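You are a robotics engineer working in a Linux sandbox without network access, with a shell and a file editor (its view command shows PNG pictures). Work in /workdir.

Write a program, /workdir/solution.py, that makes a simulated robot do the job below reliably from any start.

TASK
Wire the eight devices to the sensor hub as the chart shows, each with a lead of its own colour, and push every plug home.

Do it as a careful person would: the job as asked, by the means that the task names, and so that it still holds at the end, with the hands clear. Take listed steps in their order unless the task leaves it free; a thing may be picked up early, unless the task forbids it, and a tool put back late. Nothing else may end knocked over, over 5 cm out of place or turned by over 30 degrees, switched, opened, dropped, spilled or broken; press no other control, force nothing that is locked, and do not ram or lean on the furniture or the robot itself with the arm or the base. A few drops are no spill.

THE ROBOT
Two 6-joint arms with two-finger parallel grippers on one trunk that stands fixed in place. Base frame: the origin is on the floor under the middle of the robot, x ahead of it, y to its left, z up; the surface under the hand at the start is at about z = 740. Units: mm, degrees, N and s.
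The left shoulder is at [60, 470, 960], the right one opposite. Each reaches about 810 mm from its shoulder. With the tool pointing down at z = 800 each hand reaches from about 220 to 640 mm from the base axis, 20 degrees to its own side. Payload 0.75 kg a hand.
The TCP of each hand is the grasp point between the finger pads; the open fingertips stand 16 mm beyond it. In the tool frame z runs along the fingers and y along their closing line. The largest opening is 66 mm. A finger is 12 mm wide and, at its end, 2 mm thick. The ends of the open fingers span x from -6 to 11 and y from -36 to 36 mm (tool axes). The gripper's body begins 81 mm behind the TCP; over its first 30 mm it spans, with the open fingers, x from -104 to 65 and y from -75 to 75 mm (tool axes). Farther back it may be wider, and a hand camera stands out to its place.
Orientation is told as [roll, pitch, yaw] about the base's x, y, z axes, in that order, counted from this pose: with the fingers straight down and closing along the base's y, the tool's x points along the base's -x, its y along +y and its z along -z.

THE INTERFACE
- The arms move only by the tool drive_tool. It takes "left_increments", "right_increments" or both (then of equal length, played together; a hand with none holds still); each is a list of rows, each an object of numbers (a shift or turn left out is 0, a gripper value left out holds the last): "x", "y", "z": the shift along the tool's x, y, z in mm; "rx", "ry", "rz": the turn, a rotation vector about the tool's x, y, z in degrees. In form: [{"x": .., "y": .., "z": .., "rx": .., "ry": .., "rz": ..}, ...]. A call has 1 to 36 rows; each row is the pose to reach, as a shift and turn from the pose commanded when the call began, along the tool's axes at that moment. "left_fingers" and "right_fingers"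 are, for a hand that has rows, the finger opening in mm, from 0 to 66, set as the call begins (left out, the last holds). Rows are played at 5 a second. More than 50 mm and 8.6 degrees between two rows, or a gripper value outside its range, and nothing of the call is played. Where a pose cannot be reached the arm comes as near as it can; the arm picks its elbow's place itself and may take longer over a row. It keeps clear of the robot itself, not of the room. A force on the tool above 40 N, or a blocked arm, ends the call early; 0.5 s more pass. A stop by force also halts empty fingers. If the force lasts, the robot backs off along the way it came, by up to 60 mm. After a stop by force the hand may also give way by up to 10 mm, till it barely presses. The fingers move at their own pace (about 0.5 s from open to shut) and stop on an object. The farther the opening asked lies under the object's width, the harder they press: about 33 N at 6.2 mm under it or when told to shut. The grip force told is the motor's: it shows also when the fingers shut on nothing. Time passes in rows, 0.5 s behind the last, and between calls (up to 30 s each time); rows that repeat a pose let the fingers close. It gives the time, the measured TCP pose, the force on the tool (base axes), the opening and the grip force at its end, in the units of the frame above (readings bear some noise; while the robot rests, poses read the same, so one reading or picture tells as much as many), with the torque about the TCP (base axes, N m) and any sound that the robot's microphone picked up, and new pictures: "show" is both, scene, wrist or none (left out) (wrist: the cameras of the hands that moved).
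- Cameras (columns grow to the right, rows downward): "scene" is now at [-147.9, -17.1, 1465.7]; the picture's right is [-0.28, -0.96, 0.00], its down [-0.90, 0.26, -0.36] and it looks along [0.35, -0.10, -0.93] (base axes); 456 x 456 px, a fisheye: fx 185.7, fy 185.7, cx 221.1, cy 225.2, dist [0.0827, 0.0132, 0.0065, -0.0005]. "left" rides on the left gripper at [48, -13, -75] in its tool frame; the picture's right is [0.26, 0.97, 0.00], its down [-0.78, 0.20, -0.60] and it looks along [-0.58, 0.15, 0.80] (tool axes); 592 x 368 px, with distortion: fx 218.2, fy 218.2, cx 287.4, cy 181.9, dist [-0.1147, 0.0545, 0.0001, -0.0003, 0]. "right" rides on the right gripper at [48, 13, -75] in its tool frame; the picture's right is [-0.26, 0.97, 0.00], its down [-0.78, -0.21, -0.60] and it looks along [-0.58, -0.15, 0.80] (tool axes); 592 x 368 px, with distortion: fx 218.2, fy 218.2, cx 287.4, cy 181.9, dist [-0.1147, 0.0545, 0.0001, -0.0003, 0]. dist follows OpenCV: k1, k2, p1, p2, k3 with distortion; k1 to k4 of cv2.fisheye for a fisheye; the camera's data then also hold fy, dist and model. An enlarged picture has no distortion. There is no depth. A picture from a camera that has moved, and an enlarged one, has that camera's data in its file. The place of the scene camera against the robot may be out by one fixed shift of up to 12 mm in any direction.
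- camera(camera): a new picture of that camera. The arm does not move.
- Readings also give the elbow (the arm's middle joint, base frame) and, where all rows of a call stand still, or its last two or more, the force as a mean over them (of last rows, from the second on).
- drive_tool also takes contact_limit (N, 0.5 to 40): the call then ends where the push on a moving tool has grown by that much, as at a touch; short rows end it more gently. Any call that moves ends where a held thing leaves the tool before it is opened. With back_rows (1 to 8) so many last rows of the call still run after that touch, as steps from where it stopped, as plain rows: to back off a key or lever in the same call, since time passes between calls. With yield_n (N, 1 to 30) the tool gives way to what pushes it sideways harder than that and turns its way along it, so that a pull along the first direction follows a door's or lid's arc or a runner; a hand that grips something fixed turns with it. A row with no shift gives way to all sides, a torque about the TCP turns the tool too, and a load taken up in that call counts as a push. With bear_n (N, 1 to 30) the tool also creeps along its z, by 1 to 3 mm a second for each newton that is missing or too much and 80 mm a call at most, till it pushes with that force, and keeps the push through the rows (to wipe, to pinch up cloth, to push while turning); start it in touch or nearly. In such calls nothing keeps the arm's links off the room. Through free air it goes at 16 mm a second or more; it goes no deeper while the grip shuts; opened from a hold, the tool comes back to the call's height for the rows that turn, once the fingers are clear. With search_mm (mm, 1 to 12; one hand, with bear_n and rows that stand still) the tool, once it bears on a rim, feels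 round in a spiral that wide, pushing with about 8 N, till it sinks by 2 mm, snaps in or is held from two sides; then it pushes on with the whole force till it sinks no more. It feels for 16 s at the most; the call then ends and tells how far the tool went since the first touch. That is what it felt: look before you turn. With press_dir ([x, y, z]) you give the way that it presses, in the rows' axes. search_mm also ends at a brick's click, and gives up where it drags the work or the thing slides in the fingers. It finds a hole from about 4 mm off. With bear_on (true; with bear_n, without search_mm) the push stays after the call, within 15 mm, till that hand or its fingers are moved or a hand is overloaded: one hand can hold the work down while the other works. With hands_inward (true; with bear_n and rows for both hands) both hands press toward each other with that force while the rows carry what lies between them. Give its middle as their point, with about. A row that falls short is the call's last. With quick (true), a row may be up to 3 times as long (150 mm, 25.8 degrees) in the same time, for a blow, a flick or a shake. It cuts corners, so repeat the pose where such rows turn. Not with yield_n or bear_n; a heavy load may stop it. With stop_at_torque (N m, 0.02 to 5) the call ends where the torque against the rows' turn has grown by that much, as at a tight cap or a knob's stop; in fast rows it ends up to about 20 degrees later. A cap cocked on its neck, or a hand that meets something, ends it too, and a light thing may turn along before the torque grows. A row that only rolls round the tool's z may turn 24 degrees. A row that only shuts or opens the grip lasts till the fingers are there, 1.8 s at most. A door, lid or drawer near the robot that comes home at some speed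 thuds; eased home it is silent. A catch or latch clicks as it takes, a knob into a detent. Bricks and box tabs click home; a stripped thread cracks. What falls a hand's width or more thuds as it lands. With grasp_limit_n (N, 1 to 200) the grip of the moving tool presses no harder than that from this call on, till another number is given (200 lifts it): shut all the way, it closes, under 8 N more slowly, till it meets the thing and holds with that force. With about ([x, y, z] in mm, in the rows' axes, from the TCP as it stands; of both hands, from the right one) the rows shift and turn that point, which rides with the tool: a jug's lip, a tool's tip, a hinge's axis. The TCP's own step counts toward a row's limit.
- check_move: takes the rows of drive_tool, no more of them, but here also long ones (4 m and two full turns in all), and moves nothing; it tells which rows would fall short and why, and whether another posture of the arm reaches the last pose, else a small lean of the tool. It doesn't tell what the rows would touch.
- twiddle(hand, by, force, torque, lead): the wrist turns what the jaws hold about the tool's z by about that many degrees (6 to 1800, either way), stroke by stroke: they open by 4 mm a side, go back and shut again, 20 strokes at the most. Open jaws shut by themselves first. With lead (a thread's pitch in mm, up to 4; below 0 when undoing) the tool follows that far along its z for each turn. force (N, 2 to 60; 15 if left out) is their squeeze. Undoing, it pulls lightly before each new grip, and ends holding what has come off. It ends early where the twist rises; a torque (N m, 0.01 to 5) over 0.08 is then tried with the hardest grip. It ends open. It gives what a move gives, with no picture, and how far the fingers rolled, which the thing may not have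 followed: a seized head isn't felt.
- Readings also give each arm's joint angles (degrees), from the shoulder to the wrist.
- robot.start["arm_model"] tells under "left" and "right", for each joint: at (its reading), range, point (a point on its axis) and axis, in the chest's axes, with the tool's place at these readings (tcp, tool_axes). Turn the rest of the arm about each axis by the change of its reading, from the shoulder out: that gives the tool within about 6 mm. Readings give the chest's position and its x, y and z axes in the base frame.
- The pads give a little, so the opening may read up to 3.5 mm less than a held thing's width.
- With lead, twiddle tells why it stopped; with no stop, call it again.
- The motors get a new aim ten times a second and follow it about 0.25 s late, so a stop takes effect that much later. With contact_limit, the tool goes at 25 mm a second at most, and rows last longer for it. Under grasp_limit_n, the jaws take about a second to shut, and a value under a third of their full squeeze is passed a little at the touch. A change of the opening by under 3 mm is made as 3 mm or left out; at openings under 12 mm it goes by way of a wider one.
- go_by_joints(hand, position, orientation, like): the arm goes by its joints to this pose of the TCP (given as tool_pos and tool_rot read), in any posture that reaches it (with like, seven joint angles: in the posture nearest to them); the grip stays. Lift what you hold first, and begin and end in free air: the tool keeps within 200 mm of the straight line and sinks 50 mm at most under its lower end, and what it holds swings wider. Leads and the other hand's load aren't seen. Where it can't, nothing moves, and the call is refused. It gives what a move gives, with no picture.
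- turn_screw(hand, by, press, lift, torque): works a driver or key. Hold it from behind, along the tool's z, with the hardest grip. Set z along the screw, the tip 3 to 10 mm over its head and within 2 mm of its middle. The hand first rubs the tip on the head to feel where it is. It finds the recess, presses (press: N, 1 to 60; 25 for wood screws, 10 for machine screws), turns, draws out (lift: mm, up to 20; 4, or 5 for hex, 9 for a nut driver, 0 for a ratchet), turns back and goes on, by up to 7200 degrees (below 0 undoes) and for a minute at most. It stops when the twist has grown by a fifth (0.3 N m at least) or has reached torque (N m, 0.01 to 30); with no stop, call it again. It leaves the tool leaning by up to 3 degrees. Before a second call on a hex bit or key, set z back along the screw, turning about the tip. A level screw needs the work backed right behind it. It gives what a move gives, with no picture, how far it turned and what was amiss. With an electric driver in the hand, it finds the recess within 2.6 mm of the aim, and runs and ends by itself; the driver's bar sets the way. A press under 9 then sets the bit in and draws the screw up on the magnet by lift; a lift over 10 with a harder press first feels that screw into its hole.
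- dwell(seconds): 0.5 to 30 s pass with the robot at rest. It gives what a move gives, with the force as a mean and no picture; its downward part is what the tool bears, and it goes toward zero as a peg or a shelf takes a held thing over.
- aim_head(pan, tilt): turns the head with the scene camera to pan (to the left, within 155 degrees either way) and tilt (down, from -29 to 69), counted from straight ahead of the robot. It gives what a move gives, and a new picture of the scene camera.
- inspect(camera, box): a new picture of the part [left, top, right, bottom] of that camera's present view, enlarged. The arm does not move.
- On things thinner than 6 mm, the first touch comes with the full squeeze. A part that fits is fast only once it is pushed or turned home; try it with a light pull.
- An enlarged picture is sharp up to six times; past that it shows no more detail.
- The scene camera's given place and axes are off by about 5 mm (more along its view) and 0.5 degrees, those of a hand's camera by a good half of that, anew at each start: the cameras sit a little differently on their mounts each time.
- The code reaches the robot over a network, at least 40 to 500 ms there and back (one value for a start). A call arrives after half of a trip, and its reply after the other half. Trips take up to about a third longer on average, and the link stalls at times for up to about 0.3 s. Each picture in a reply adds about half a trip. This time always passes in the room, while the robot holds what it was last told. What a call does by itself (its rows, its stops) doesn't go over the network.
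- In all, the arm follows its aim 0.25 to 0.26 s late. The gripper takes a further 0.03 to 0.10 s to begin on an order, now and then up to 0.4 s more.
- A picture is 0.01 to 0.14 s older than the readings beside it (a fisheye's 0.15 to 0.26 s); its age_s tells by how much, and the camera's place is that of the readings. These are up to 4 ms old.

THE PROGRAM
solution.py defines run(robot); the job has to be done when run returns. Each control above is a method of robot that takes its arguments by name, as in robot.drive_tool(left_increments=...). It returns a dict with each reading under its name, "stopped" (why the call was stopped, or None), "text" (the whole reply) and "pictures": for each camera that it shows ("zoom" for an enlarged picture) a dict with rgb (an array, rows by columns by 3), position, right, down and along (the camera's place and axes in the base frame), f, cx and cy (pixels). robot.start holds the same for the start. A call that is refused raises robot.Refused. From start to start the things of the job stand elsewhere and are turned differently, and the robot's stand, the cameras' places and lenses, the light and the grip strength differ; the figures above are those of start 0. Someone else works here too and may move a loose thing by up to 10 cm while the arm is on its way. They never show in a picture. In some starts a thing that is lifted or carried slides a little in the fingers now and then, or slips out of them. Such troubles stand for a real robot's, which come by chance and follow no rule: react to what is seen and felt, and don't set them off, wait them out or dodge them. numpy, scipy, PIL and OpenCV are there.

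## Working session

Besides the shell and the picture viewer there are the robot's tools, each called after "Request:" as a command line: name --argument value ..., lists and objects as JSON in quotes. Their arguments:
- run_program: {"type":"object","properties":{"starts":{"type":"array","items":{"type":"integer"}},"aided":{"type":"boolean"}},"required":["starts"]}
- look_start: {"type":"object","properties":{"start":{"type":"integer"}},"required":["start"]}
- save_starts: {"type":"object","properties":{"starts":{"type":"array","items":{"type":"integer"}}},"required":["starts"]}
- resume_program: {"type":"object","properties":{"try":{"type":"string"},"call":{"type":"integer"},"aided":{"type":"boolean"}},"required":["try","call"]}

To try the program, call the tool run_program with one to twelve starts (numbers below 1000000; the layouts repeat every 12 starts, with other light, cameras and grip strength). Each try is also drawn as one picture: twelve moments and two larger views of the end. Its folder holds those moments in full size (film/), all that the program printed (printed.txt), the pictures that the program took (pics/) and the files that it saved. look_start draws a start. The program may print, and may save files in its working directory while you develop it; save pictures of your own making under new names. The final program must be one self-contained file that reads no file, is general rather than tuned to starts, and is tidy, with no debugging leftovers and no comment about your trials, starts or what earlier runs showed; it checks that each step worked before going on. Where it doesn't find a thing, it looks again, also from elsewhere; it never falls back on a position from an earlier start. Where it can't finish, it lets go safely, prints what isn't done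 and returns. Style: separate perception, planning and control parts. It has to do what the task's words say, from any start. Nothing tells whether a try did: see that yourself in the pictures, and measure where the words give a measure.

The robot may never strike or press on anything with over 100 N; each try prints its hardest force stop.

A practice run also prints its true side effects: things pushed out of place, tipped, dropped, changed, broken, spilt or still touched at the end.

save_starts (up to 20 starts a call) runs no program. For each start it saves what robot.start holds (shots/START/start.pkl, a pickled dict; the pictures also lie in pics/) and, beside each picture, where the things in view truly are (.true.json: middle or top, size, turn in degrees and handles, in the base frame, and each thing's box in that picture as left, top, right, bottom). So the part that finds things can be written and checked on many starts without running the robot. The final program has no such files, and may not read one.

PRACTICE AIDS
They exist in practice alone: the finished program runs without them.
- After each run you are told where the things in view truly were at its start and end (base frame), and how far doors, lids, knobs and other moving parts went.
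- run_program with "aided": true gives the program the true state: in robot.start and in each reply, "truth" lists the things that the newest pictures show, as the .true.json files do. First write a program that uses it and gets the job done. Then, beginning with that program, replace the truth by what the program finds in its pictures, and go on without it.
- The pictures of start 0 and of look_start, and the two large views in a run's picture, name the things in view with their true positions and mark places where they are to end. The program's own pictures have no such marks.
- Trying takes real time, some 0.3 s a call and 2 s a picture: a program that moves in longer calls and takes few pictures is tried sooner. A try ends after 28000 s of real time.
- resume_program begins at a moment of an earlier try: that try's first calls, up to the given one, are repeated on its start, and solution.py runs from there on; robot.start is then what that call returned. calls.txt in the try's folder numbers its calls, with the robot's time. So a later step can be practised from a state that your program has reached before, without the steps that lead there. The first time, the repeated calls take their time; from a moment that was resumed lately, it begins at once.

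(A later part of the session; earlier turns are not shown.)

View /tmp/m.png

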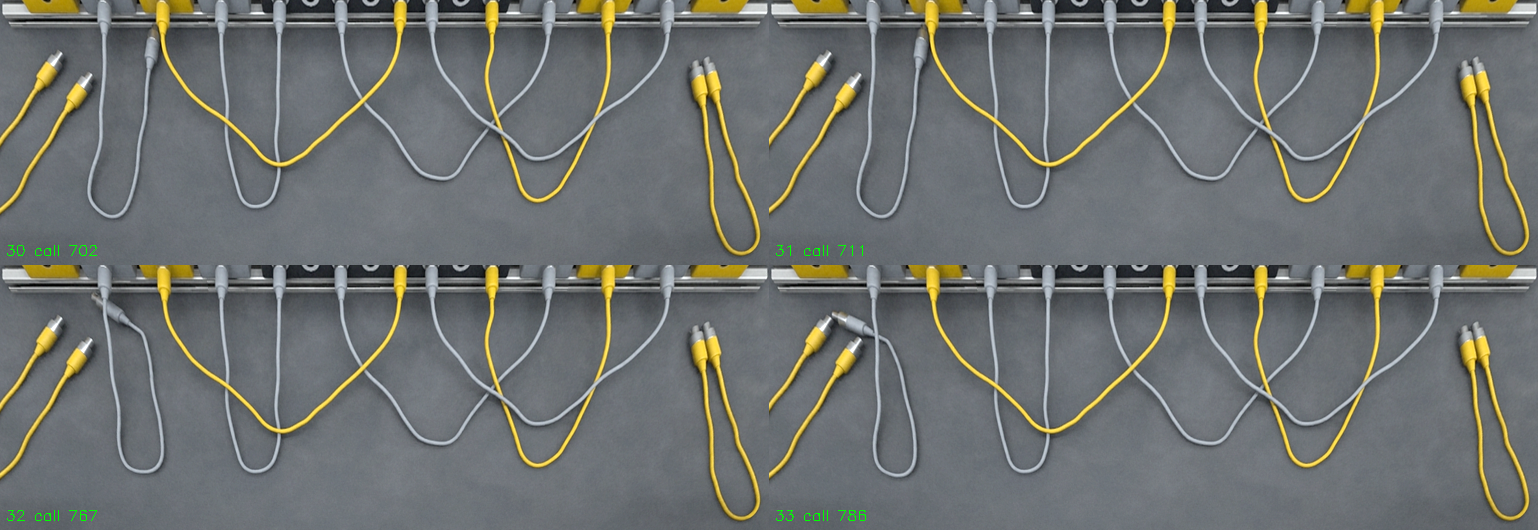

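```bash
cd /workdir && wc -l src/*.py && cat src/30_plan.py
```

```text
   47 src/00_head.py
  183 src/10_geometry.py
  103 src/15_arm.py
  173 src/20_rack.py
  338 src/25_leads.py
  147 src/28_close.py
  262 src/30_plan.py
  432 src/40_control.py
  131 src/50_job.py
 1816 total
# ======================================================================================
# Planning
# ======================================================================================

OPENING = 22.0
HAND_POINTS = np.array([
    *((across * (6.5 + 0.33 * t), side * (OPENING / 2 + out * (2 + 0.3 * t)), 16 - t)
      for t in range(0, 71, 5) for across in (-1, -0.5, 0, 0.5, 1) for side in (-1, 1) for out in (0, 1)),
    *itertools.product((-35, 0, 35), np.linspace(-75, 75, 11), (-111, -96, -81)),
    *itertools.product(np.linspace(-104, 65, 25), (-21, 0, 21), (-111, -81))])


def backed(tool, distance):
    """The pose so far back along the fingers."""
    return shifted(tool, -distance * tool[:3, 2])


def holding(held, tip, roll, pitch=0.0):
    """The tool's pose at which a held plug, given in the tool frame, points into the rack with its tip at this point."""
    rotation = tool_rotation(0, math.degrees(math.atan2(held.axis[2], -held.axis[0])) + pitch, roll)
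    return pose(tip - rotation @ held.at(PLUG_HALF), rotation)


@dataclass
class Grip:
    """Which arm takes a plug, at which spot of the plug's frame, and how its fingers lean and roll."""
    arm: object
    spot: np.ndarray
    lean: float
    roll: float
    socket_roll: float = 0.0
    hazard: float = 0.0
    cost: float = 0.0

    @property
    def overhang(self):
        """How far the plug's middle is from the fingers."""
        return np.linalg.norm(self.spot[:2, 3])

    def held(self):
        """Where a plug that is taken by its middle will sit in the tool frame."""
        lean = math.radians(self.lean)
        rotation = tool_rotation(0, self.lean)
        height = 16 * math.cos(lean) + 10 * math.sin(lean) + 0.24 * abs(self.roll) - PLUG_RADIUS
        return Plug(np.array([height * math.tan(lean) + 1.5, 0, -height]) @ rotation, X @ rotation)

    def on(self, plug):
        """The tool's pose for taking this plug from the table."""
        return plug.frame @ self.spot @ holding(self.held(), (PLUG_HALF, 0, PLUG_RADIUS), self.roll)


@dataclass
class Step:
    """A plug is to be seated in a socket, or else to be laid at a better place."""
    lead: Lead
    plug: Plug
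    grip: Grip
    socket: float = None
    place: Plug = None
    lodged: bool = False


def strain(arm, tool, longest):
    """How awkward a pose is: a stretched arm is imprecise and a straight wrist is singular."""
    reach, bend, side, twist = arm.calibration.posture(tool)
    if reach > longest or bend < 7 or bend > 105 or (side < -1 and bend < 20) or abs(twist) > 160:
        return np.inf
    return (max(reach - longest + 50, 0) / 22) ** 2 + (max(17 - bend, 0) / 4) ** 2 + (max(-side, 0) / 3) ** 2


def hits_rack(tool, margin):
    """Whether the hand comes this near to the rack's face or to what stands on top of the devices."""
    x, y, z = apply(tool, HAND_POINTS).T
    at_device = np.abs(y[:, None] - DEVICE_Y).min(1) < 18 + margin
    return ((x > -margin) & (z < 100 + margin) | at_device & (x > 12 - margin) & (z < 155 + margin)).any()


def hazard(tool, clutter):
    """How likely open fingers at this pose are to catch a cable or to hit a plug or the rack."""
    if hits_rack(tool, 7):
        return np.inf
    hand = apply(tool, HAND_POINTS)
    along = np.linspace(-PLUG_HALF, PLUG_HALF - 1, 19)
    gap = min([(np.linalg.norm(hand[:, None] - plug.at(along), axis=2) - plug_radius(along)).min()
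               for plug in clutter.seated if np.linalg.norm(plug.centre - tool[:3, 3]) < 90], default=2)
    points, weights = clutter.around(tool[:3, 3], 50)
    x, y, z = apply(inverse(tool), points).T
    outside = np.maximum(np.abs(x) - 7 - 0.25 * (16 - z), np.abs(y) - OPENING / 2 - 3)
    caught = np.sort(np.clip(1 - outside / 5, 0, 1) * weights)[-4:].sum() / 4
    return np.inf if gap < -1 else 8 * caught + 3 * max(2 - gap, 0)


def assign_links(leads, links):
    """Gives each link the lead of its colour that lies in the same order from left to right."""
    for colour in {link.colour for link in links}:
        mine = sorted((lead for lead in leads if lead.colour == colour), key=lambda lead: sum(p.centre[1] for p in lead.plugs))
        for lead, link in zip(mine, sorted((link for link in links if link.colour == colour), key=lambda link: link.device)):
            lead.link = link


def open_ends(lead):
    """(plug, socket) for each end of a lead that is still to be seated, such that the cable gets no loop.

    The device's end comes first.
    """
    taken = [plug.socket for plug in lead.seated()]
    sockets = sorted(y for y in (lead.link.device, lead.link.port) if y not in taken)
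    plugs = sorted(lead.loose(), key=lambda plug: plug.centre[1])
    if len(plugs) == 2 and lead.cable is not None:
        headings = np.r_[180, heading_of(-plugs[0].axis), heading_of(np.diff(lead.course(plugs[0]), axis=0)), plugs[1].heading, 0]
        if wrap(np.diff(headings)).sum() > 0:
            plugs.reverse()
    return sorted(zip(plugs, sockets), key=lambda end: end[1] != lead.link.device)


def lane(link, socket):
    """Where a plug waits for its socket: in front of the device, or between that and the next one inwards."""
    return link.device if socket == link.device else link.device - math.copysign(35, link.device)


def intrusion(y, links):
    """How far a place lies inside the stretch that the cables of these links will hang over, with a margin."""
    return np.max([0 * y] + [np.minimum(y - min(link.device, link.port), max(link.device, link.port) - y) + 35
                             for link in links], 0)


class Planner:
    """Chooses the next step.

    A wired cable hangs over the table, where fingers that reach for a plug would catch it.
    So the inner devices are wired first. An outer lead that lies in their way is plugged
    into its device before that, and its other plug is laid aside.
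    """
    PATIENCE, MOST_FAILURES, MOST_SHIFTS = 4, 12, 6
    TOLERATED_INTRUSION, TOLERATED_HAZARD = 12.0, 2.5

    def __init__(self, arms, leads):
        self.arms, self.leads = arms, leads
        self.setbacks = []

    def queue(self):
        """The unfinished leads in the order in which they are to be wired."""
        def rank(lead):
            return lead.failures // self.PATIENCE, abs(lead.link.device), abs(lead.link.device - lead.link.port)

        return sorted((lead for lead in self.leads if lead.loose() and lead.failures < self.MOST_FAILURES), key=rank)

    def next_step(self, table):
        """What to do next for the first lead of the queue, or None if none of its plugs can be taken."""
        queue = self.queue()
        for count in range(len(queue) - 1, 0, -1):
            step = self._make_room(queue[count], [lead.link for lead in queue[:count]], table)
            if step:
                return step
        lead = queue[0]
        for plug, socket in open_ends(lead):
            step = plug.score and self._advance(lead, plug, socket, Clutter(table, self.leads, plug))
            if step:
                return step
        return None

    def _make_room(self, lead, links, table):
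        """The step that gets a plug of this lead out of the way of the links, if there is need for it."""
        def in_way(plug, of):
            return plug.score > 0 and intrusion(plug.centre[1], of) > self.TOLERATED_INTRUSION

        if not any(in_way(plug, links) for plug in lead.loose()):
            return None
        harmless = not any(in_way(plug, [lead.link]) for other in self.leads if other is not lead for plug in other.loose())
        for plug, socket in (end for end in open_ends(lead) if end[0].score):
            clutter = Clutter(table, self.leads, plug)
            if (socket == lead.link.device or harmless) and lead.failures < self.PATIENCE:
                step = self._wiring(lead, plug, socket, clutter)
                if step and step.grip.hazard < self.TOLERATED_HAZARD:
                    return step
            if in_way(plug, links) and lead.shifts < self.MOST_SHIFTS:
                step = self._shift(lead, plug, socket, clutter, links)
                if step and intrusion(step.place.centre[1], links) < intrusion(plug.centre[1], links) - 9:
                    return step
        return None

    def _advance(self, lead, plug, socket, clutter):
        """Seats the plug, unless it is safer to fetch it out into the open first."""
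        wiring, allowed = self._wiring(lead, plug, socket, clutter), self.TOLERATED_HAZARD + 0.3 * lead.shifts
        if wiring and wiring.grip.hazard < allowed:
            return wiring
        shift = self._shift(lead, plug, socket, clutter, [])
        return wiring if wiring and (not shift or wiring.grip.hazard < shift.grip.hazard + allowed) else shift

    def _grips(self, plug, spot, leans, clutter):
        """The ways in which a plug can be taken at a spot."""
        for arm, lean, roll in itertools.product(self.arms, leans, (0, -8, 8)):
            grip = Grip(arm, spot, lean, roll)
            tool = grip.on(plug)
            grip.cost = strain(arm, tool, 586) + (roll / 6) ** 2
            if np.isfinite(grip.cost):
                grip.hazard = hazard(tool, clutter) + 2 * count_near(self.setbacks, (plug.frame @ spot)[:3, 3])
                grip.cost += grip.hazard
            if np.isfinite(grip.cost):
                yield grip

    def _wiring(self, lead, plug, socket, clutter):
        """The best way for one arm both to take the plug and to seat it, or None."""
        options = []
        for grip in self._grips(plug, np.eye(4), (16, 19, 22, 25, 28, 32, 36), clutter):
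            for roll in -grip.arm.sign * np.array([0, 8, 16, 23, 29, 35]):
                tool = holding(grip.held(), socket_point(socket) + SEAT_DEPTH * X, roll)
                cost = grip.cost + strain(grip.arm, tool, 570) + (roll / 25) ** 2 + ((grip.lean - 24) / 8) ** 2
                if np.isfinite(cost) and not hits_rack(tool, 2):
                    options.append(replace(grip, socket_roll=roll, cost=cost))
        best = min(options, key=lambda grip: grip.cost, default=None)
        return best and Step(lead, plug, best, socket=socket)

    def _shift(self, lead, plug, socket, clutter, links):
        """The best way to take a plug, if need be by its cable, and to lay it at a free place, or None."""
        course = lead.course(plug)
        spots = [pose(along * X) for along in (0, 11, -9, -22)]
        spots += [inverse(plug.frame) @ pose((*course[k, :2], 0), turn(heading_of(course[k - 2] - course[k + 2]) * Z))
                  for k in (3, 6, 10, 15, 20, 27, 35) if k + 2 < len(course)]
        grips = [replace(grip, cost=grip.cost + math.sqrt(grip.overhang) / 3 + ((grip.lean - 12) / 16) ** 2)
                 for spot in spots for grip in self._grips(plug, spot, (0, 10, 18, 26, 34), clutter)]
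        places = self._places(lead, plug, lane(lead.link, socket), clutter, links)
        options = [(grip.cost + cost + strain(arm, grip.on(place), 586), Step(lead, plug, grip, place=place))
                   for arm in self.arms for grip in sorted((g for g in grips if g.arm is arm), key=lambda g: g.cost)[:4]
                   for cost, place in places if not hits_rack(grip.on(place), 7)]
        return min((option for option in options if np.isfinite(option[0])), key=lambda option: option[0], default=(0, None))[1]

    @staticmethod
    def _places(lead, plug, y, clutter, links):
        """(cost, place) for the freest places near a lane that suit the cable, the best of each strip of the table."""
        centres = np.moveaxis(np.mgrid[-270:-79:10, -448:449:4, PLUG_RADIUS:PLUG_RADIUS + 1], 0, -1).reshape(-1, 3)
        course = lead.course(plug)
        bight = course[45] if len(course) > 45 else plug.centre - 200 * X
        axes = direction(np.clip(heading_of(centres - bight), -35, 35))
        gaps = clutter.clearance(centres + np.multiply.outer(np.arange(-28, 21, 8), axes)).min(0)
        slack = np.linalg.norm(plug.centre - bight) - np.linalg.norm(centres - bight, axis=1)
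        costs = ((np.maximum(21 - gaps, 0) / 3) ** 2 + np.abs(centres[:, 1] - y) / 10 + ((centres[:, 0] + 125) / 55) ** 2
                 + np.maximum(slack, 0) / 40 + 3 * (np.linalg.norm(centres - plug.centre, axis=1) < 15)
                 + np.clip(intrusion(centres[:, 1], links) - 4, 0, 30) / 5)
        for anchor in lead.seated():
            span = np.linalg.norm(centres - PLUG_HALF * axes - anchor.at(-PLUG_HALF), axis=1)
            costs[span > CABLE_LENGTH - 70] = np.inf
        order = np.argsort(costs)
        best = order[np.unique(centres[order, 1] // 64, return_index=True)[1]]
        return [(costs[k], Plug(centres[k], axes[k])) for k in best]


class HoleSearch:
    """Where a hole may lie, relative to where it seems to be, after tries that missed it."""

    def __init__(self):
        self.offsets = np.moveaxis(np.mgrid[-4:4.1:0.2, -4:4.1:0.2], 0, -1)
        self.belief = (1 + ((self.offsets / (1.3, 1.8)) ** 2).sum(-1)) ** -2

    def missed(self, offset):
        self.belief *= 1 - 0.85 * np.exp(-((self.offsets - offset) ** 2).sum(-1) ** 2)

    def best(self):
        chance = ndimage.gaussian_filter(self.belief, 3.5)
        return self.offsets[np.unravel_index(chance.argmax(), chance.shape)]
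```

```bash
cd /workdir && cat src/50_job.py
```

```text
# ======================================================================================
# The job
# ======================================================================================

class Job:
    MOST_STEPS = 70

    def __init__(self, robot):
        self.head = Head(robot)
        self.arms = [Arm(robot, side) for side in ('left', 'right')]
        self.hands = {arm: Hand(arm) for arm in self.arms}
        self.links, self.leads, self.phantoms, self.table = [], [], [], None
        self.planner = Planner(self.arms, self.leads)

    def prepare(self):
        """Finds the rack, reads the chart and calibrates the hands; if that fails, from another aim of the head."""
        for aim in Head.AIMS:
            for arm in self.arms:
                arm.park()
            try:
                face, self.links = self.head.find_rack(*aim)
                for hand in self.hands.values():
                    hand.calibrate(face, self.head.base())
                return
            except Trouble as trouble:
                print(f'Looking again: {trouble}.')
        raise Trouble('the rack or the chart cannot be made out')

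    def find_leads(self):
        for places in ((), (), (300, 0, -300), (150, -150, 380, -380)):
            self.table = self.head.table()
            for y in places:
                self.look_closer(y)
            self.leads[:] = [lead for colour in self.table.plugs for lead in
                             LeadFinder(self.table, colour).discover(sum(link.colour == colour for link in self.links))]
            if len(self.leads) == len(self.links):
                return assign_links(self.leads, self.links)
        self.leads.clear()
        raise Trouble('the leads cannot be told apart')

    def look_closer(self, y):
        """Adds to the map the plugs that a hand's camera sees about this place."""
        with contextlib.suppress(Trouble):
            for colour, plugs in self.hands[self.arms[0 if y > 0 else 1]].overview(y).plugs.items():
                self.table.plugs[colour] += plugs

    def track_leads(self):
        for colour in self.table.plugs:
            leads = [lead for lead in self.leads if lead.colour == colour and lead.loose()]
            if leads:
                LeadFinder(self.table, colour, self.phantoms).update(leads)

    def survey(self):
        """Checks that the seated plugs are still in their sockets, and finds the loose ones anew."""
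        self.table = self.head.table()
        for lead in self.leads:
            for plug in lead.seated():
                if plug.socket in self.table.empty_sockets:
                    print(f'A plug of {lead.link} has come out.')
                    plug.socket, plug.centre, lead.roam = None, plug.centre - 60 * X, 150.0
        self.track_leads()

    def next_step(self):
        """The next step; a lead whose plugs cannot be made out is looked for from nearer, then put off."""
        while self.planner.queue():
            lead = self.planner.queue()[0]
            last_seen = np.clip(lead.loose()[0].centre[1], -380, 380)
            for y in (None, last_seen, (lead.link.device + lead.link.port) / 2):
                if y is not None:
                    self.look_closer(y)
                    self.track_leads()
                step = self.planner.next_step(self.table)
                if step:
                    return step
            lead.failures += Planner.PATIENCE
            lead.roam = 150.0
            self.survey()
        return None

    def perform(self, step):
        lead, plug, hand = step.lead, step.plug, self.hands[step.grip.arm]
        lead.shifts += step.socket is None
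        try:
            if step.lodged:
                hand.retake(step.socket, step.grip)
            else:
                hand.take(plug, lead.colour, step.grip)
            if step.socket is None:
                hand.lay(step.place)
                plug.centre, plug.axis = step.place.centre, step.place.axis
            else:
                hand.seat(step.socket)
        except Trouble as trouble:
            print(f'Trying again: {trouble}.')
            lead.failures += 1
            self.planner.setbacks.append((plug.frame @ step.grip.spot)[:3, 3])
            if isinstance(trouble, NoPlug):
                self.phantoms.append(plug.centre)
            hand.abandon(plug)
        if step.socket is not None and hand.arm.snapped:
            lead.plugs[lead.plugs.index(plug)] = Plug.seated(step.socket)
        lead.roam = 50.0
        hand.arm.park()
        self.survey()

    def work(self):
        self.prepare()
        self.find_leads()
        for _ in range(self.MOST_STEPS):
            step = self.next_step()
            if step is None:
                return
            self.perform(step)
            if step.socket is not None and step.plug in step.lead.plugs and step.socket not in self.table.empty_sockets:
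                self.perform(replace(step, lodged=True))

    def report(self):
        done = [lead.link for lead in self.leads if not lead.loose()]
        for link in self.links:
            if link not in done:
                print(f'Not done: {link}.')
        print(f'{len(done)} of {len(DEVICE_Y)} devices are wired.')


def run(robot):
    job = Job(robot)
    try:
        job.work()
    except Trouble as trouble:
        print(f'Giving up: {trouble}.')
    job.report()
```

```bash
cd /workdir && cat src/40_control.py
```

```text
# ======================================================================================
# Control: the arms and the head
# ======================================================================================

def between(start, goal, pace, turn_pace=7.0):
    """Poses on the straight way from start to goal, ending with the goal."""
    change = difference(goal, start)
    count = max(1, math.ceil(np.linalg.norm(change[:3]) / pace), math.ceil(np.linalg.norm(change[3:]) / turn_pace))
    return [pose(start[:3, 3] + change[:3] * k / count, turn(change[3:] * k / count) @ start[:3, :3])
            for k in range(1, count + 1)]


class Joints:
    """Commands that make up for the sag, the friction and the softness of an arm's joints."""
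    SAG = np.array([0, 0.7, 0.25, 0, 0, 0])
    FRICTION = np.array([0.23, 0.15, 0.07, 0, 0, 0])
    LOADED_FRICTION = np.array([0, 0.55, 0.55, 0, 0, 0])
    STIFFNESS = np.array([1.2, 4.6, 4.5, 1.0, 2.3, 0.6])

    def __init__(self, kinematics):
        self.kinematics = kinematics
        self.trim, self.sense, self.last = np.zeros(6), np.zeros(6), None

    def slacken(self, joints):
        """Takes it that the arm rests here, with no joint pulling either way."""
        self.sense, self.last = np.zeros(6), joints + self.trim

    def follow(self, joints):
        """Notes which way each joint turns to get here."""
        motion = joints + self.trim - self.last
        turning = np.abs(motion) > 0.02
        self.sense = np.where(turning, np.sign(motion), self.sense)
        self.last = self.last + motion * turning

    def strive(self, joints, way):
        """Takes it that each joint pulls as it does when the tool moves this way."""
        self.sense = np.sign(np.linalg.solve(self.kinematics.jacobian(joints), np.r_[way, 0, 0, 0]))

    def command(self, joints, force=np.zeros(3), point=np.zeros(3)):
        """The pose to command for these joint angles and for a force on a point, in the base frame."""
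        loads = self.kinematics.loads(joints)
        _, points, axes = self.kinematics.chain(joints)
        torques = (np.cross(point - points, force) * axes).sum(1) / 1000
        friction = self.FRICTION + self.LOADED_FRICTION * np.abs(loads)
        return self.kinematics.forward(joints + self.trim - self.SAG * loads + self.sense * friction + torques / self.STIFFNESS)

    def learn(self, joints, miss):
        """Trims the first three joints by most of what the tool missed its goal by."""
        error = np.linalg.solve(self.kinematics.jacobian(joints)[:3, :3], miss)
        self.trim[:3] = np.clip(self.trim[:3] + 0.7 * np.clip(error, -0.8, 0.8), -1.5, 1.5)


class Arm:
    """One arm with its gripper and camera, moved by true poses in the rack frame."""
    LONGEST_LEAD = 84.0

    def __init__(self, robot, side):
        start = robot.start
        self.robot, self.side, self.sign = robot, side, 1 if side == 'left' else -1
        self.kinematics = Kinematics(start['arm_model'][side], pose(start['chest position'], np.transpose(start['chest axes'])))
        self._read(start)
        self.motors = Joints(self.kinematics)
        self.motors.slacken(self.joints)
        self.aim, self.aim_known, self.snapped = self.reading, False, False
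        self.wide_view = View(start['pictures'][side])
        self.calibration = Calibration(self.kinematics, np.eye(4), inverse(self.reading) @ self.wide_view.pose)
        self.rest = pose((200, 470 * self.sign, 1000), FINGERS_DOWN)

    def _read(self, reply):
        rotation = Rotation.from_euler('xyz', reply[f'{self.side}_tool_rot'], degrees=True).as_matrix()
        self.reading = pose(reply[f'{self.side}_tool_pos'], rotation @ FINGERS_DOWN)
        told = np.array(reply[f'{self.side}_joint angles'], float)[self.kinematics.used]
        exact = self.kinematics.solve(self.reading, told)
        self.joints = told if exact is None or np.abs(exact - told).max() > 3 else exact
        self.width = reply[f'{self.side}_gripper_width']
        self.force = np.array(reply[f'{self.side}_ft_force'])

    @property
    def tool(self):
        return self.calibration.tool(self.joints)

    def _call(self, control, **arguments):
        try:
            reply = control(**arguments)
        except self.robot.Refused as refusal:
            raise Trouble(f'the {self.side} arm refused a move ({refusal})') from refusal
        self._read(reply)
        return reply

    def _drive(self, aims, fingers=None):
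        options = {} if fingers is None else {f'{self.side}_fingers': float(fingers)}
        for first in range(0, len(aims), 36):
            part = aims[first:first + 36]
            rows = [dict(zip(('x', 'y', 'z', 'rx', 'ry', 'rz'), difference(inverse(self.aim) @ aim, np.eye(4)).tolist()))
                    for aim in part]
            reply = self._call(self.robot.drive_tool, **{f'{self.side}_increments': rows}, **options)
            self.snapped |= 'snap' in reply['text']
            self.aim, options = part[-1], {}
            if reply['stopped']:
                self.aim, self.aim_known = self.reading, False
                self.motors.slacken(self.joints)
                raise Trouble(f'the {self.side} arm was stopped ({reply["stopped"]})')

    def _joints_at(self, tool, near):
        joints = self.calibration.joints(tool, near)
        if joints is None or (joints < self.kinematics.limits[:, 0]).any() or (joints > self.kinematics.limits[:, 1]).any():
            raise Trouble(f'the {self.side} arm cannot reach a pose')
        self.motors.follow(joints)
        return joints

    def move(self, *goals, pace=40.0, fingers=None, hold=1, learn=False):
        """Goes through the goals in straight lines; gives the shift by which it missed the last.

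        A move that is to learn from that miss has to end gently and in free air.
        """
        joints, tool, aims = self.joints, self.tool, [self.aim]
        for goal in goals:
            for waypoint in between(tool, goal, 30.0, 10.0):
                joints = self._joints_at(waypoint, joints)
            aims += between(aims[-1], self.motors.command(joints), pace)
            tool = goal
        self._drive(aims[1:] + aims[-1:] * hold, fingers)
        miss = tool[:3, 3] - self.tool[:3, 3]
        if learn:
            self.motors.learn(joints, miss @ self.calibration.base[:3, :3])
        return miss

    def press(self, steps, point):
        """Plays (pose, force) steps: a point of the tool frame pushes into the rack with that force.

        The shoulder's upright joint is soft, and a command too far ahead of the tool counts as
        a blocked arm. Where that threatens, a side force takes some of the load off this joint.
        """
        to_base, aims = inverse(self.calibration.base), [self.aim]
        for tool, force in steps:
            joints = self._joints_at(tool, self.joints)
            self.motors.strive(joints, to_base[:3, 0])
            for side in np.arange(0, 14, 0.5):
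                aim = self.motors.command(joints, to_base[:3, :3] @ (force, -self.sign * side, 0), apply(to_base @ tool, point))
                if np.linalg.norm(aim[:3, 3] - self.kinematics.forward(joints)[:3, 3]) < self.LONGEST_LEAD:
                    break
            aims += between(aims[-1], aim, 40.0)
        self._drive(aims[1:] + aims[-1:])

    def relax(self, fingers=None):
        """Stays where it is without pushing any way."""
        self.motors.slacken(self.joints)
        aims = between(self.aim, self.motors.command(self.joints), 20.0, 3.0)
        self._drive(aims + aims[-1:], fingers)

    def set_fingers(self, width):
        self._drive([self.aim] * 3, width)

    def park(self):
        """Goes to rest beside the table, out of the head camera's way."""
        with contextlib.suppress(Trouble):
            self._drive(between(self.aim, self.rest, 45.0, 8.0))
        if not self.aim_known or np.linalg.norm(self.reading[:3, 3] - self.rest[:3, 3]) > 40:
            self._call(self.robot.go_by_joints, hand=self.side, position=self.rest[:3, 3].tolist(), orientation=[0, 0, 0],
                       like=np.insert(self.kinematics.solve(self.rest, self.kinematics.home), 2, 0.0).tolist())
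        self.aim, self.aim_known = self.rest, True
        self.motors.slacken(self.joints)

    def picture(self):
        """The whole picture of the hand's camera, as the readings place it."""
        return View(self.robot.camera(camera=self.side)['pictures'][self.side])

    def look(self, points, margin):
        """An enlarged view of these points of the rack frame."""
        wide = copy.copy(self.wide_view)
        wide.pose = self.tool @ self.calibration.mount
        return self.calibration.place(enlarge(self.robot, self.side, wide, points, margin), self.joints)


def enlarge(robot, camera, wide, points, margin):
    """An enlarged picture of what a camera's wide view shows of the points."""
    pixels, size = wide.project(points).reshape(-1, 2), np.array(wide.rgb.shape[1::-1])
    low, high = np.clip(pixels.min(0) - margin, 0, size - 20), np.clip(pixels.max(0) + margin, 20, size)
    return View(robot.inspect(camera=camera, box=[int(v) for v in (*low, *high)])['pictures']['zoom'])


class Head:
    """The head camera, which keeps its aim once it has found the rack."""
    AIMS = ((0, 50), (0, 42), (15, 50), (-15, 50), (0, 58))

    def __init__(self, robot):
        self.robot, self.wide, self.frame = robot, None, None

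    def look(self, points, margin=4):
        return enlarge(self.robot, 'scene', self.wide.moved(self.frame), points, margin).moved(self.frame)

    def find_rack(self, pan, tilt):
        """Aims the head and fixes the rack frame; gives the Face and the links of the chart."""
        self.wide = View(self.robot.aim_head(pan=pan, tilt=tilt)['pictures']['scene'])
        rough = find_hub(enlarge(self.robot, 'scene', self.wide, [(450, 350, 740), (680, -350, 840), (680, 350, 840)], 4))
        if rough is None:
            raise Trouble('the hub is not in view')
        self.frame = inverse(rough)
        views = [self.look([(0, y + dy, z) for dy in (-165, 165) for z in (20, 110)]) for y in (290, -290, 0)]
        views = [view.moved(rough) for view in views]
        self.frame = fit_head(views, rough)
        if self.frame is None:
            raise Trouble('the sockets are not in view')
        views = [view.moved(self.frame) for view in views]
        chart = [self.look([(CHART_X, y + dy, z) for dy in (-160, 160) for z in (160, 310)]) for y in (150, -150)]
        return Face(views), read_chart(chart + views)

    def base(self):
        """The robot's base frame in the rack frame, roughly."""
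        rack = inverse(self.frame)
        return inverse(pose((*rack[:2, 3], TABLE_Z), turn(turn_vector(rack[:3, :3]) * Z)))

    def table(self):
        """A new map of the table, with the row of sockets."""
        return TableMap([self.look([(x, y + dy, z) for x, z in ((-325, 0), (0, 56)) for dy in (-175, 175)], 1)
                         for y in (345, -345, 0)])


# ======================================================================================
# Control: handling the plugs
# ======================================================================================

class Hand:
    """What one arm does with plugs."""
    CARRY_Z, RELEASE_Z = 78.0, 18.0
    SIGHTING_POSES = ((-110, 380, 120, 0, 22, 0), (-75, 240, 100, -25, 25, 0), (-55, 170, 90, 0, 25, 0),
                      (-130, 60, 90, -15, 28, 0), (-65, 10, 100, 0, 25, 33), (-100, 150, 160, 0, 25, 20),
                      (-115, 230, 90, 20, 22, 0), (-60, 340, 95, 0, 22, 0))
    ENTRY = ((0, 0), (2.5, 0), (2.5, 0), (2.5, 0), (3, 3), (4, 6), (5, 9))
    PUSHES = ((14, 0), (17.5, 0), (20, 0), (22.5, 0), (25, 0), (23, 2), (23, 4), (26, 1), (27, 0))

    def __init__(self, arm):
        self.arm, self.held, self.grip, self.sideways = arm, None, None, []

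    def calibrate(self, face, base):
        """Looks at the rack from several poses to learn where the hand truly is."""
        arm, sign = self.arm, self.arm.sign
        arm.calibration = calibration = Calibration(arm.kinematics, base, arm.calibration.given_mount)
        for x, y, z, heading, lean, roll in self.SIGHTING_POSES:
            tool = pose((x, sign * y, z), tool_rotation(sign * heading, lean, -sign * roll))
            while calibration.posture(tool)[0] > 565:
                tool = shifted(tool, 10 * sign * Y)
            arm.move(tool, hold=2)
            view = arm.picture()
            matches = face.match(calibration.place(view, arm.joints))
            if matches:
                calibration.sights.append((view, arm.joints, *matches))
                calibration.fit()
        arm.park()
        if len(calibration.sights) < 4:
            raise Trouble(f'the {arm.side} hand does not see the rack')

    def overview(self, y):
        """A map of a part of the table from the hand's camera."""
        views = []
        for x, z, lean, near, far in ((-272, 215, 0, -325, -175), (-186, 230, 15, -185, 0)):
            self.arm.move(pose((x, y, z), tool_rotation(0, lean)), hold=2)
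            views.append(self.arm.look([(x, y + dy, 0) for x in (near, far) for dy in (-150, 150)], 0))
        self.arm.park()
        return TableMap(views)

    def holds(self):
        """Whether the fingers are shut on the plug, or on its cable if that is what they took."""
        return self.held is not None and (11.5 if self.grip.overhang < 1 else 1.0) < self.arm.width < 16.5

    def _look_at(self, plug, margin, *others):
        ends = plug.at(np.array([-31.0, 30.0]))
        return self.arm.look([*(ends + 8 * Y), *(ends - 8 * Y), *others], margin)

    def _find(self, plug, colour):
        """Measures a lying plug from close by, which may be propped up on something; tells whether it is there."""
        view, flat = self._look_at(plug, 16), Plug(np.r_[plug.centre[:2], PLUG_RADIUS], direction(plug.heading))
        for spread, least_score in (((2.5, 2.5, 1.5, 5, 2), 0.62), ((3, 2.5, 5, 5, 8), 0.56)):
            seen = fit_plug(view, flat, Z, spread)
            if seen.score > least_score and looks_like(view, seen, colour):
                plug.centre, plug.axis = seen.centre, seen.axis
                return True
        return False

    def take(self, plug, colour, grip):
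        """Takes a plug from the table and lifts it. A plug that is fetched by its cable may be hidden."""
        arm, self.grip = self.arm, grip
        arm.snapped = False
        tool = grip.on(plug)
        arm.move(backed(tool, 110), backed(tool, 70), backed(tool, 58), fingers=OPENING, hold=2, learn=True)
        if not self._find(plug, colour) and grip.overhang < 1:
            raise NoPlug('a plug is not where it was seen')
        tool = grip.on(plug)
        arm.move(backed(tool, 30), backed(tool, 20), learn=True)
        self._touch_down(tool)
        held = plug.moved(inverse(arm.tool))
        self._shut(Plug(held.centre * (1, 0, 1), unit(held.axis * (1, 0, 1))))
        arm.move(backed(tool, 15), self._above(tool), pace=20)

    def retake(self, socket, grip):
        """Takes hold of a plug that has stayed in a socket without snapping in, and draws it out."""
        arm, self.grip = self.arm, grip
        arm.snapped = False
        tool = holding(grip.held(), socket_point(socket) + 0.6 * SEAT_DEPTH * X, grip.socket_roll)
        arm.move(backed(tool, 110), backed(tool, 45), backed(tool, 30), fingers=OPENING, hold=2, learn=True)
        arm.move(backed(tool, 10), tool, pace=10)
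        self._shut(grip.held())
        arm.move(shifted(tool, -30 * X), pace=10)

    def _touch_down(self, tool):
        """Lowers the open fingers in short steps till they touch; that has to be the table, where this pose has them."""
        arm, idle = self.arm, self.arm.force[2]
        for height in (12, 8, 4, 0, -2, -4):
            arm.move(backed(tool, height))
            if arm.force[2] > idle + 3.5:
                break
        if arm.tool[2, 3] > tool[2, 3] + 4.5:
            raise Trouble('the fingers landed on something')

    def _shut(self, held):
        self.held = held
        self.arm.set_fingers(0)
        if not self.holds():
            raise Trouble('the fingers missed a plug')

    def _above(self, tool):
        """The pose at carrying height that lies back along the fingers from a pose at the table."""
        return backed(tool, (self.CARRY_Z + self.grip.overhang / 2 - PLUG_RADIUS) / -tool[2, 2])

    def _tip(self):
        return apply(self.arm.tool, self.held.at(PLUG_HALF))

    def _carry(self, *goals):
        """Draws the lifted plug clear of the rack and takes it through the goals; gives the miss at the last."""
        clear = shifted(self.arm.tool, min(-55 - self._tip()[0], 0) * X)
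        miss = self.arm.move(clear, *goals, pace=25, hold=2, learn=True)
        if not self.holds():
            raise Trouble('a plug slipped out of the fingers')
        return np.linalg.norm(miss)

    def _sight(self, socket):
        """Measures the held plug anew; gives the hole's offset as the hand sees it.

        A plug can slide and tip between the fingers, but sideways it sits where the others did.
        """
        tool, leeway = self.arm.tool, 0.5 if len(self.sideways) > 1 else 1.0
        self.held.centre[1], self.held.axis[1] = np.median(self.sideways or [(0, 0)], 0)
        guess = self.held.moved(tool)
        view = self._look_at(guess, 5, socket_point(socket) + 10 * Z)
        near, far = (fit_plug(view, guess, np.cross(guess.axis, tool[:3, 1]), spread)
                     for spread in ((2, leeway, 1.2, 1, 2), (6, leeway, 3, 1, 7)))
        seen = far if far.score > near.score + 0.03 else near
        if seen.score > 0.45:
            self.held = seen.moved(inverse(tool))
        if seen.score > 0.62:
            self.sideways.append((self.held.centre[1], self.held.axis[1]))
        hole = find_hole(view, socket, self.held.moved(tool))
        return np.zeros(2) if hole is None else hole

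    def _holds_well(self, seated):
        """Whether the plug sits so in the fingers that the hand can get to the pose that seats it."""
        meant = self.grip.held()
        return (self.holds() and abs((self.held.centre - meant.centre) @ meant.axis) < 7
                and np.isfinite(strain(self.arm, seated, 590)) and not hits_rack(seated, -3))

    def seat(self, socket):
        """Brings the held plug to the socket, finds the hole, pushes the plug home and lets go."""
        arm, search = self.arm, HoleSearch()

        def at(depth, offset=(0, 0)):
            return holding(self.held, socket_point(socket) + (depth, *offset), self.grip.socket_roll)

        if self._carry(at(-55, (0, self.CARRY_Z - SOCKET_Z)), at(-34, (0, 4)), at(-24), at(-16)) > 8:
            raise Trouble('a cable holds the hand back')
        for _ in range(5):
            hole = self._sight(socket)
            aim = hole + search.best()
            if not self._holds_well(at(SEAT_DEPTH)):
                raise Trouble('a plug has shifted in the fingers')
            for depth in (-9, -5, -2.5):
                if np.abs(arm.move(at(depth, aim), learn=True)[1:]).max() < 0.5 and depth > -9:
                    break
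            arm.press([(at(depth, aim), force) for depth, force in self.ENTRY], self.held.at(PLUG_HALF))
            entry = self._tip() - socket_point(socket)
            entered = self._push_home()
            arm.relax()
            if arm.snapped:
                return self.let_go()
            if not entered:
                search.missed(entry[1:] - hole)
            arm.move(at(-22, aim), at(-15, aim), learn=True)
        raise Trouble('a plug does not go into its socket')

    def _push_home(self):
        """Pushes ever harder, at last with some rocking, till the plug is heard to snap in.

        Tells whether it had entered the hole at all.
        """
        arm, force = self.arm, self.ENTRY[-1][1]
        for wanted, rocking in self.PUSHES:
            tip = self._tip()
            if arm.snapped or tip[0] > SEAT_DEPTH + 6:
                break
            if tip[0] < np.interp(wanted, (14, 20), (3.0, 5.7)):
                return False
            force = min(wanted, force + 35 - np.linalg.norm(arm.force))
            arm.press([(holding(self.held, tip + X, self.grip.socket_roll, rocking), force)] * 2, self.held.at(PLUG_HALF))
        return True

    def let_go(self):
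        """Opens the fingers a little and draws them away."""
        arm = self.arm
        arm.relax()
        arm.set_fingers(OPENING)
        self.held = None
        arm.move(backed(arm.tool, 20), backed(arm.tool, 70), pace=20)

    def lay(self, place):
        """Brings the held plug down and lets go, with the fingers still above whatever lies there.

        A plug that dangles is trailed backwards as it comes down.
        """
        tool, trail = self.grip.on(place), 0.3 * self.grip.overhang * place.axis
        self._carry(shifted(self._above(tool), trail), shifted(tool, 35 * Z + trail / 2), shifted(tool, self.RELEASE_Z * Z))
        self.let_go()

    def abandon(self, place):
        """Ends a step that went wrong: a plug that is still in the fingers goes back to this place."""
        with contextlib.suppress(Trouble):
            if self.holds() and not self.arm.snapped:
                self.arm.relax()
                return self.lay(place)
        with contextlib.suppress(Trouble):
            self.let_go()
        self.held = None
```

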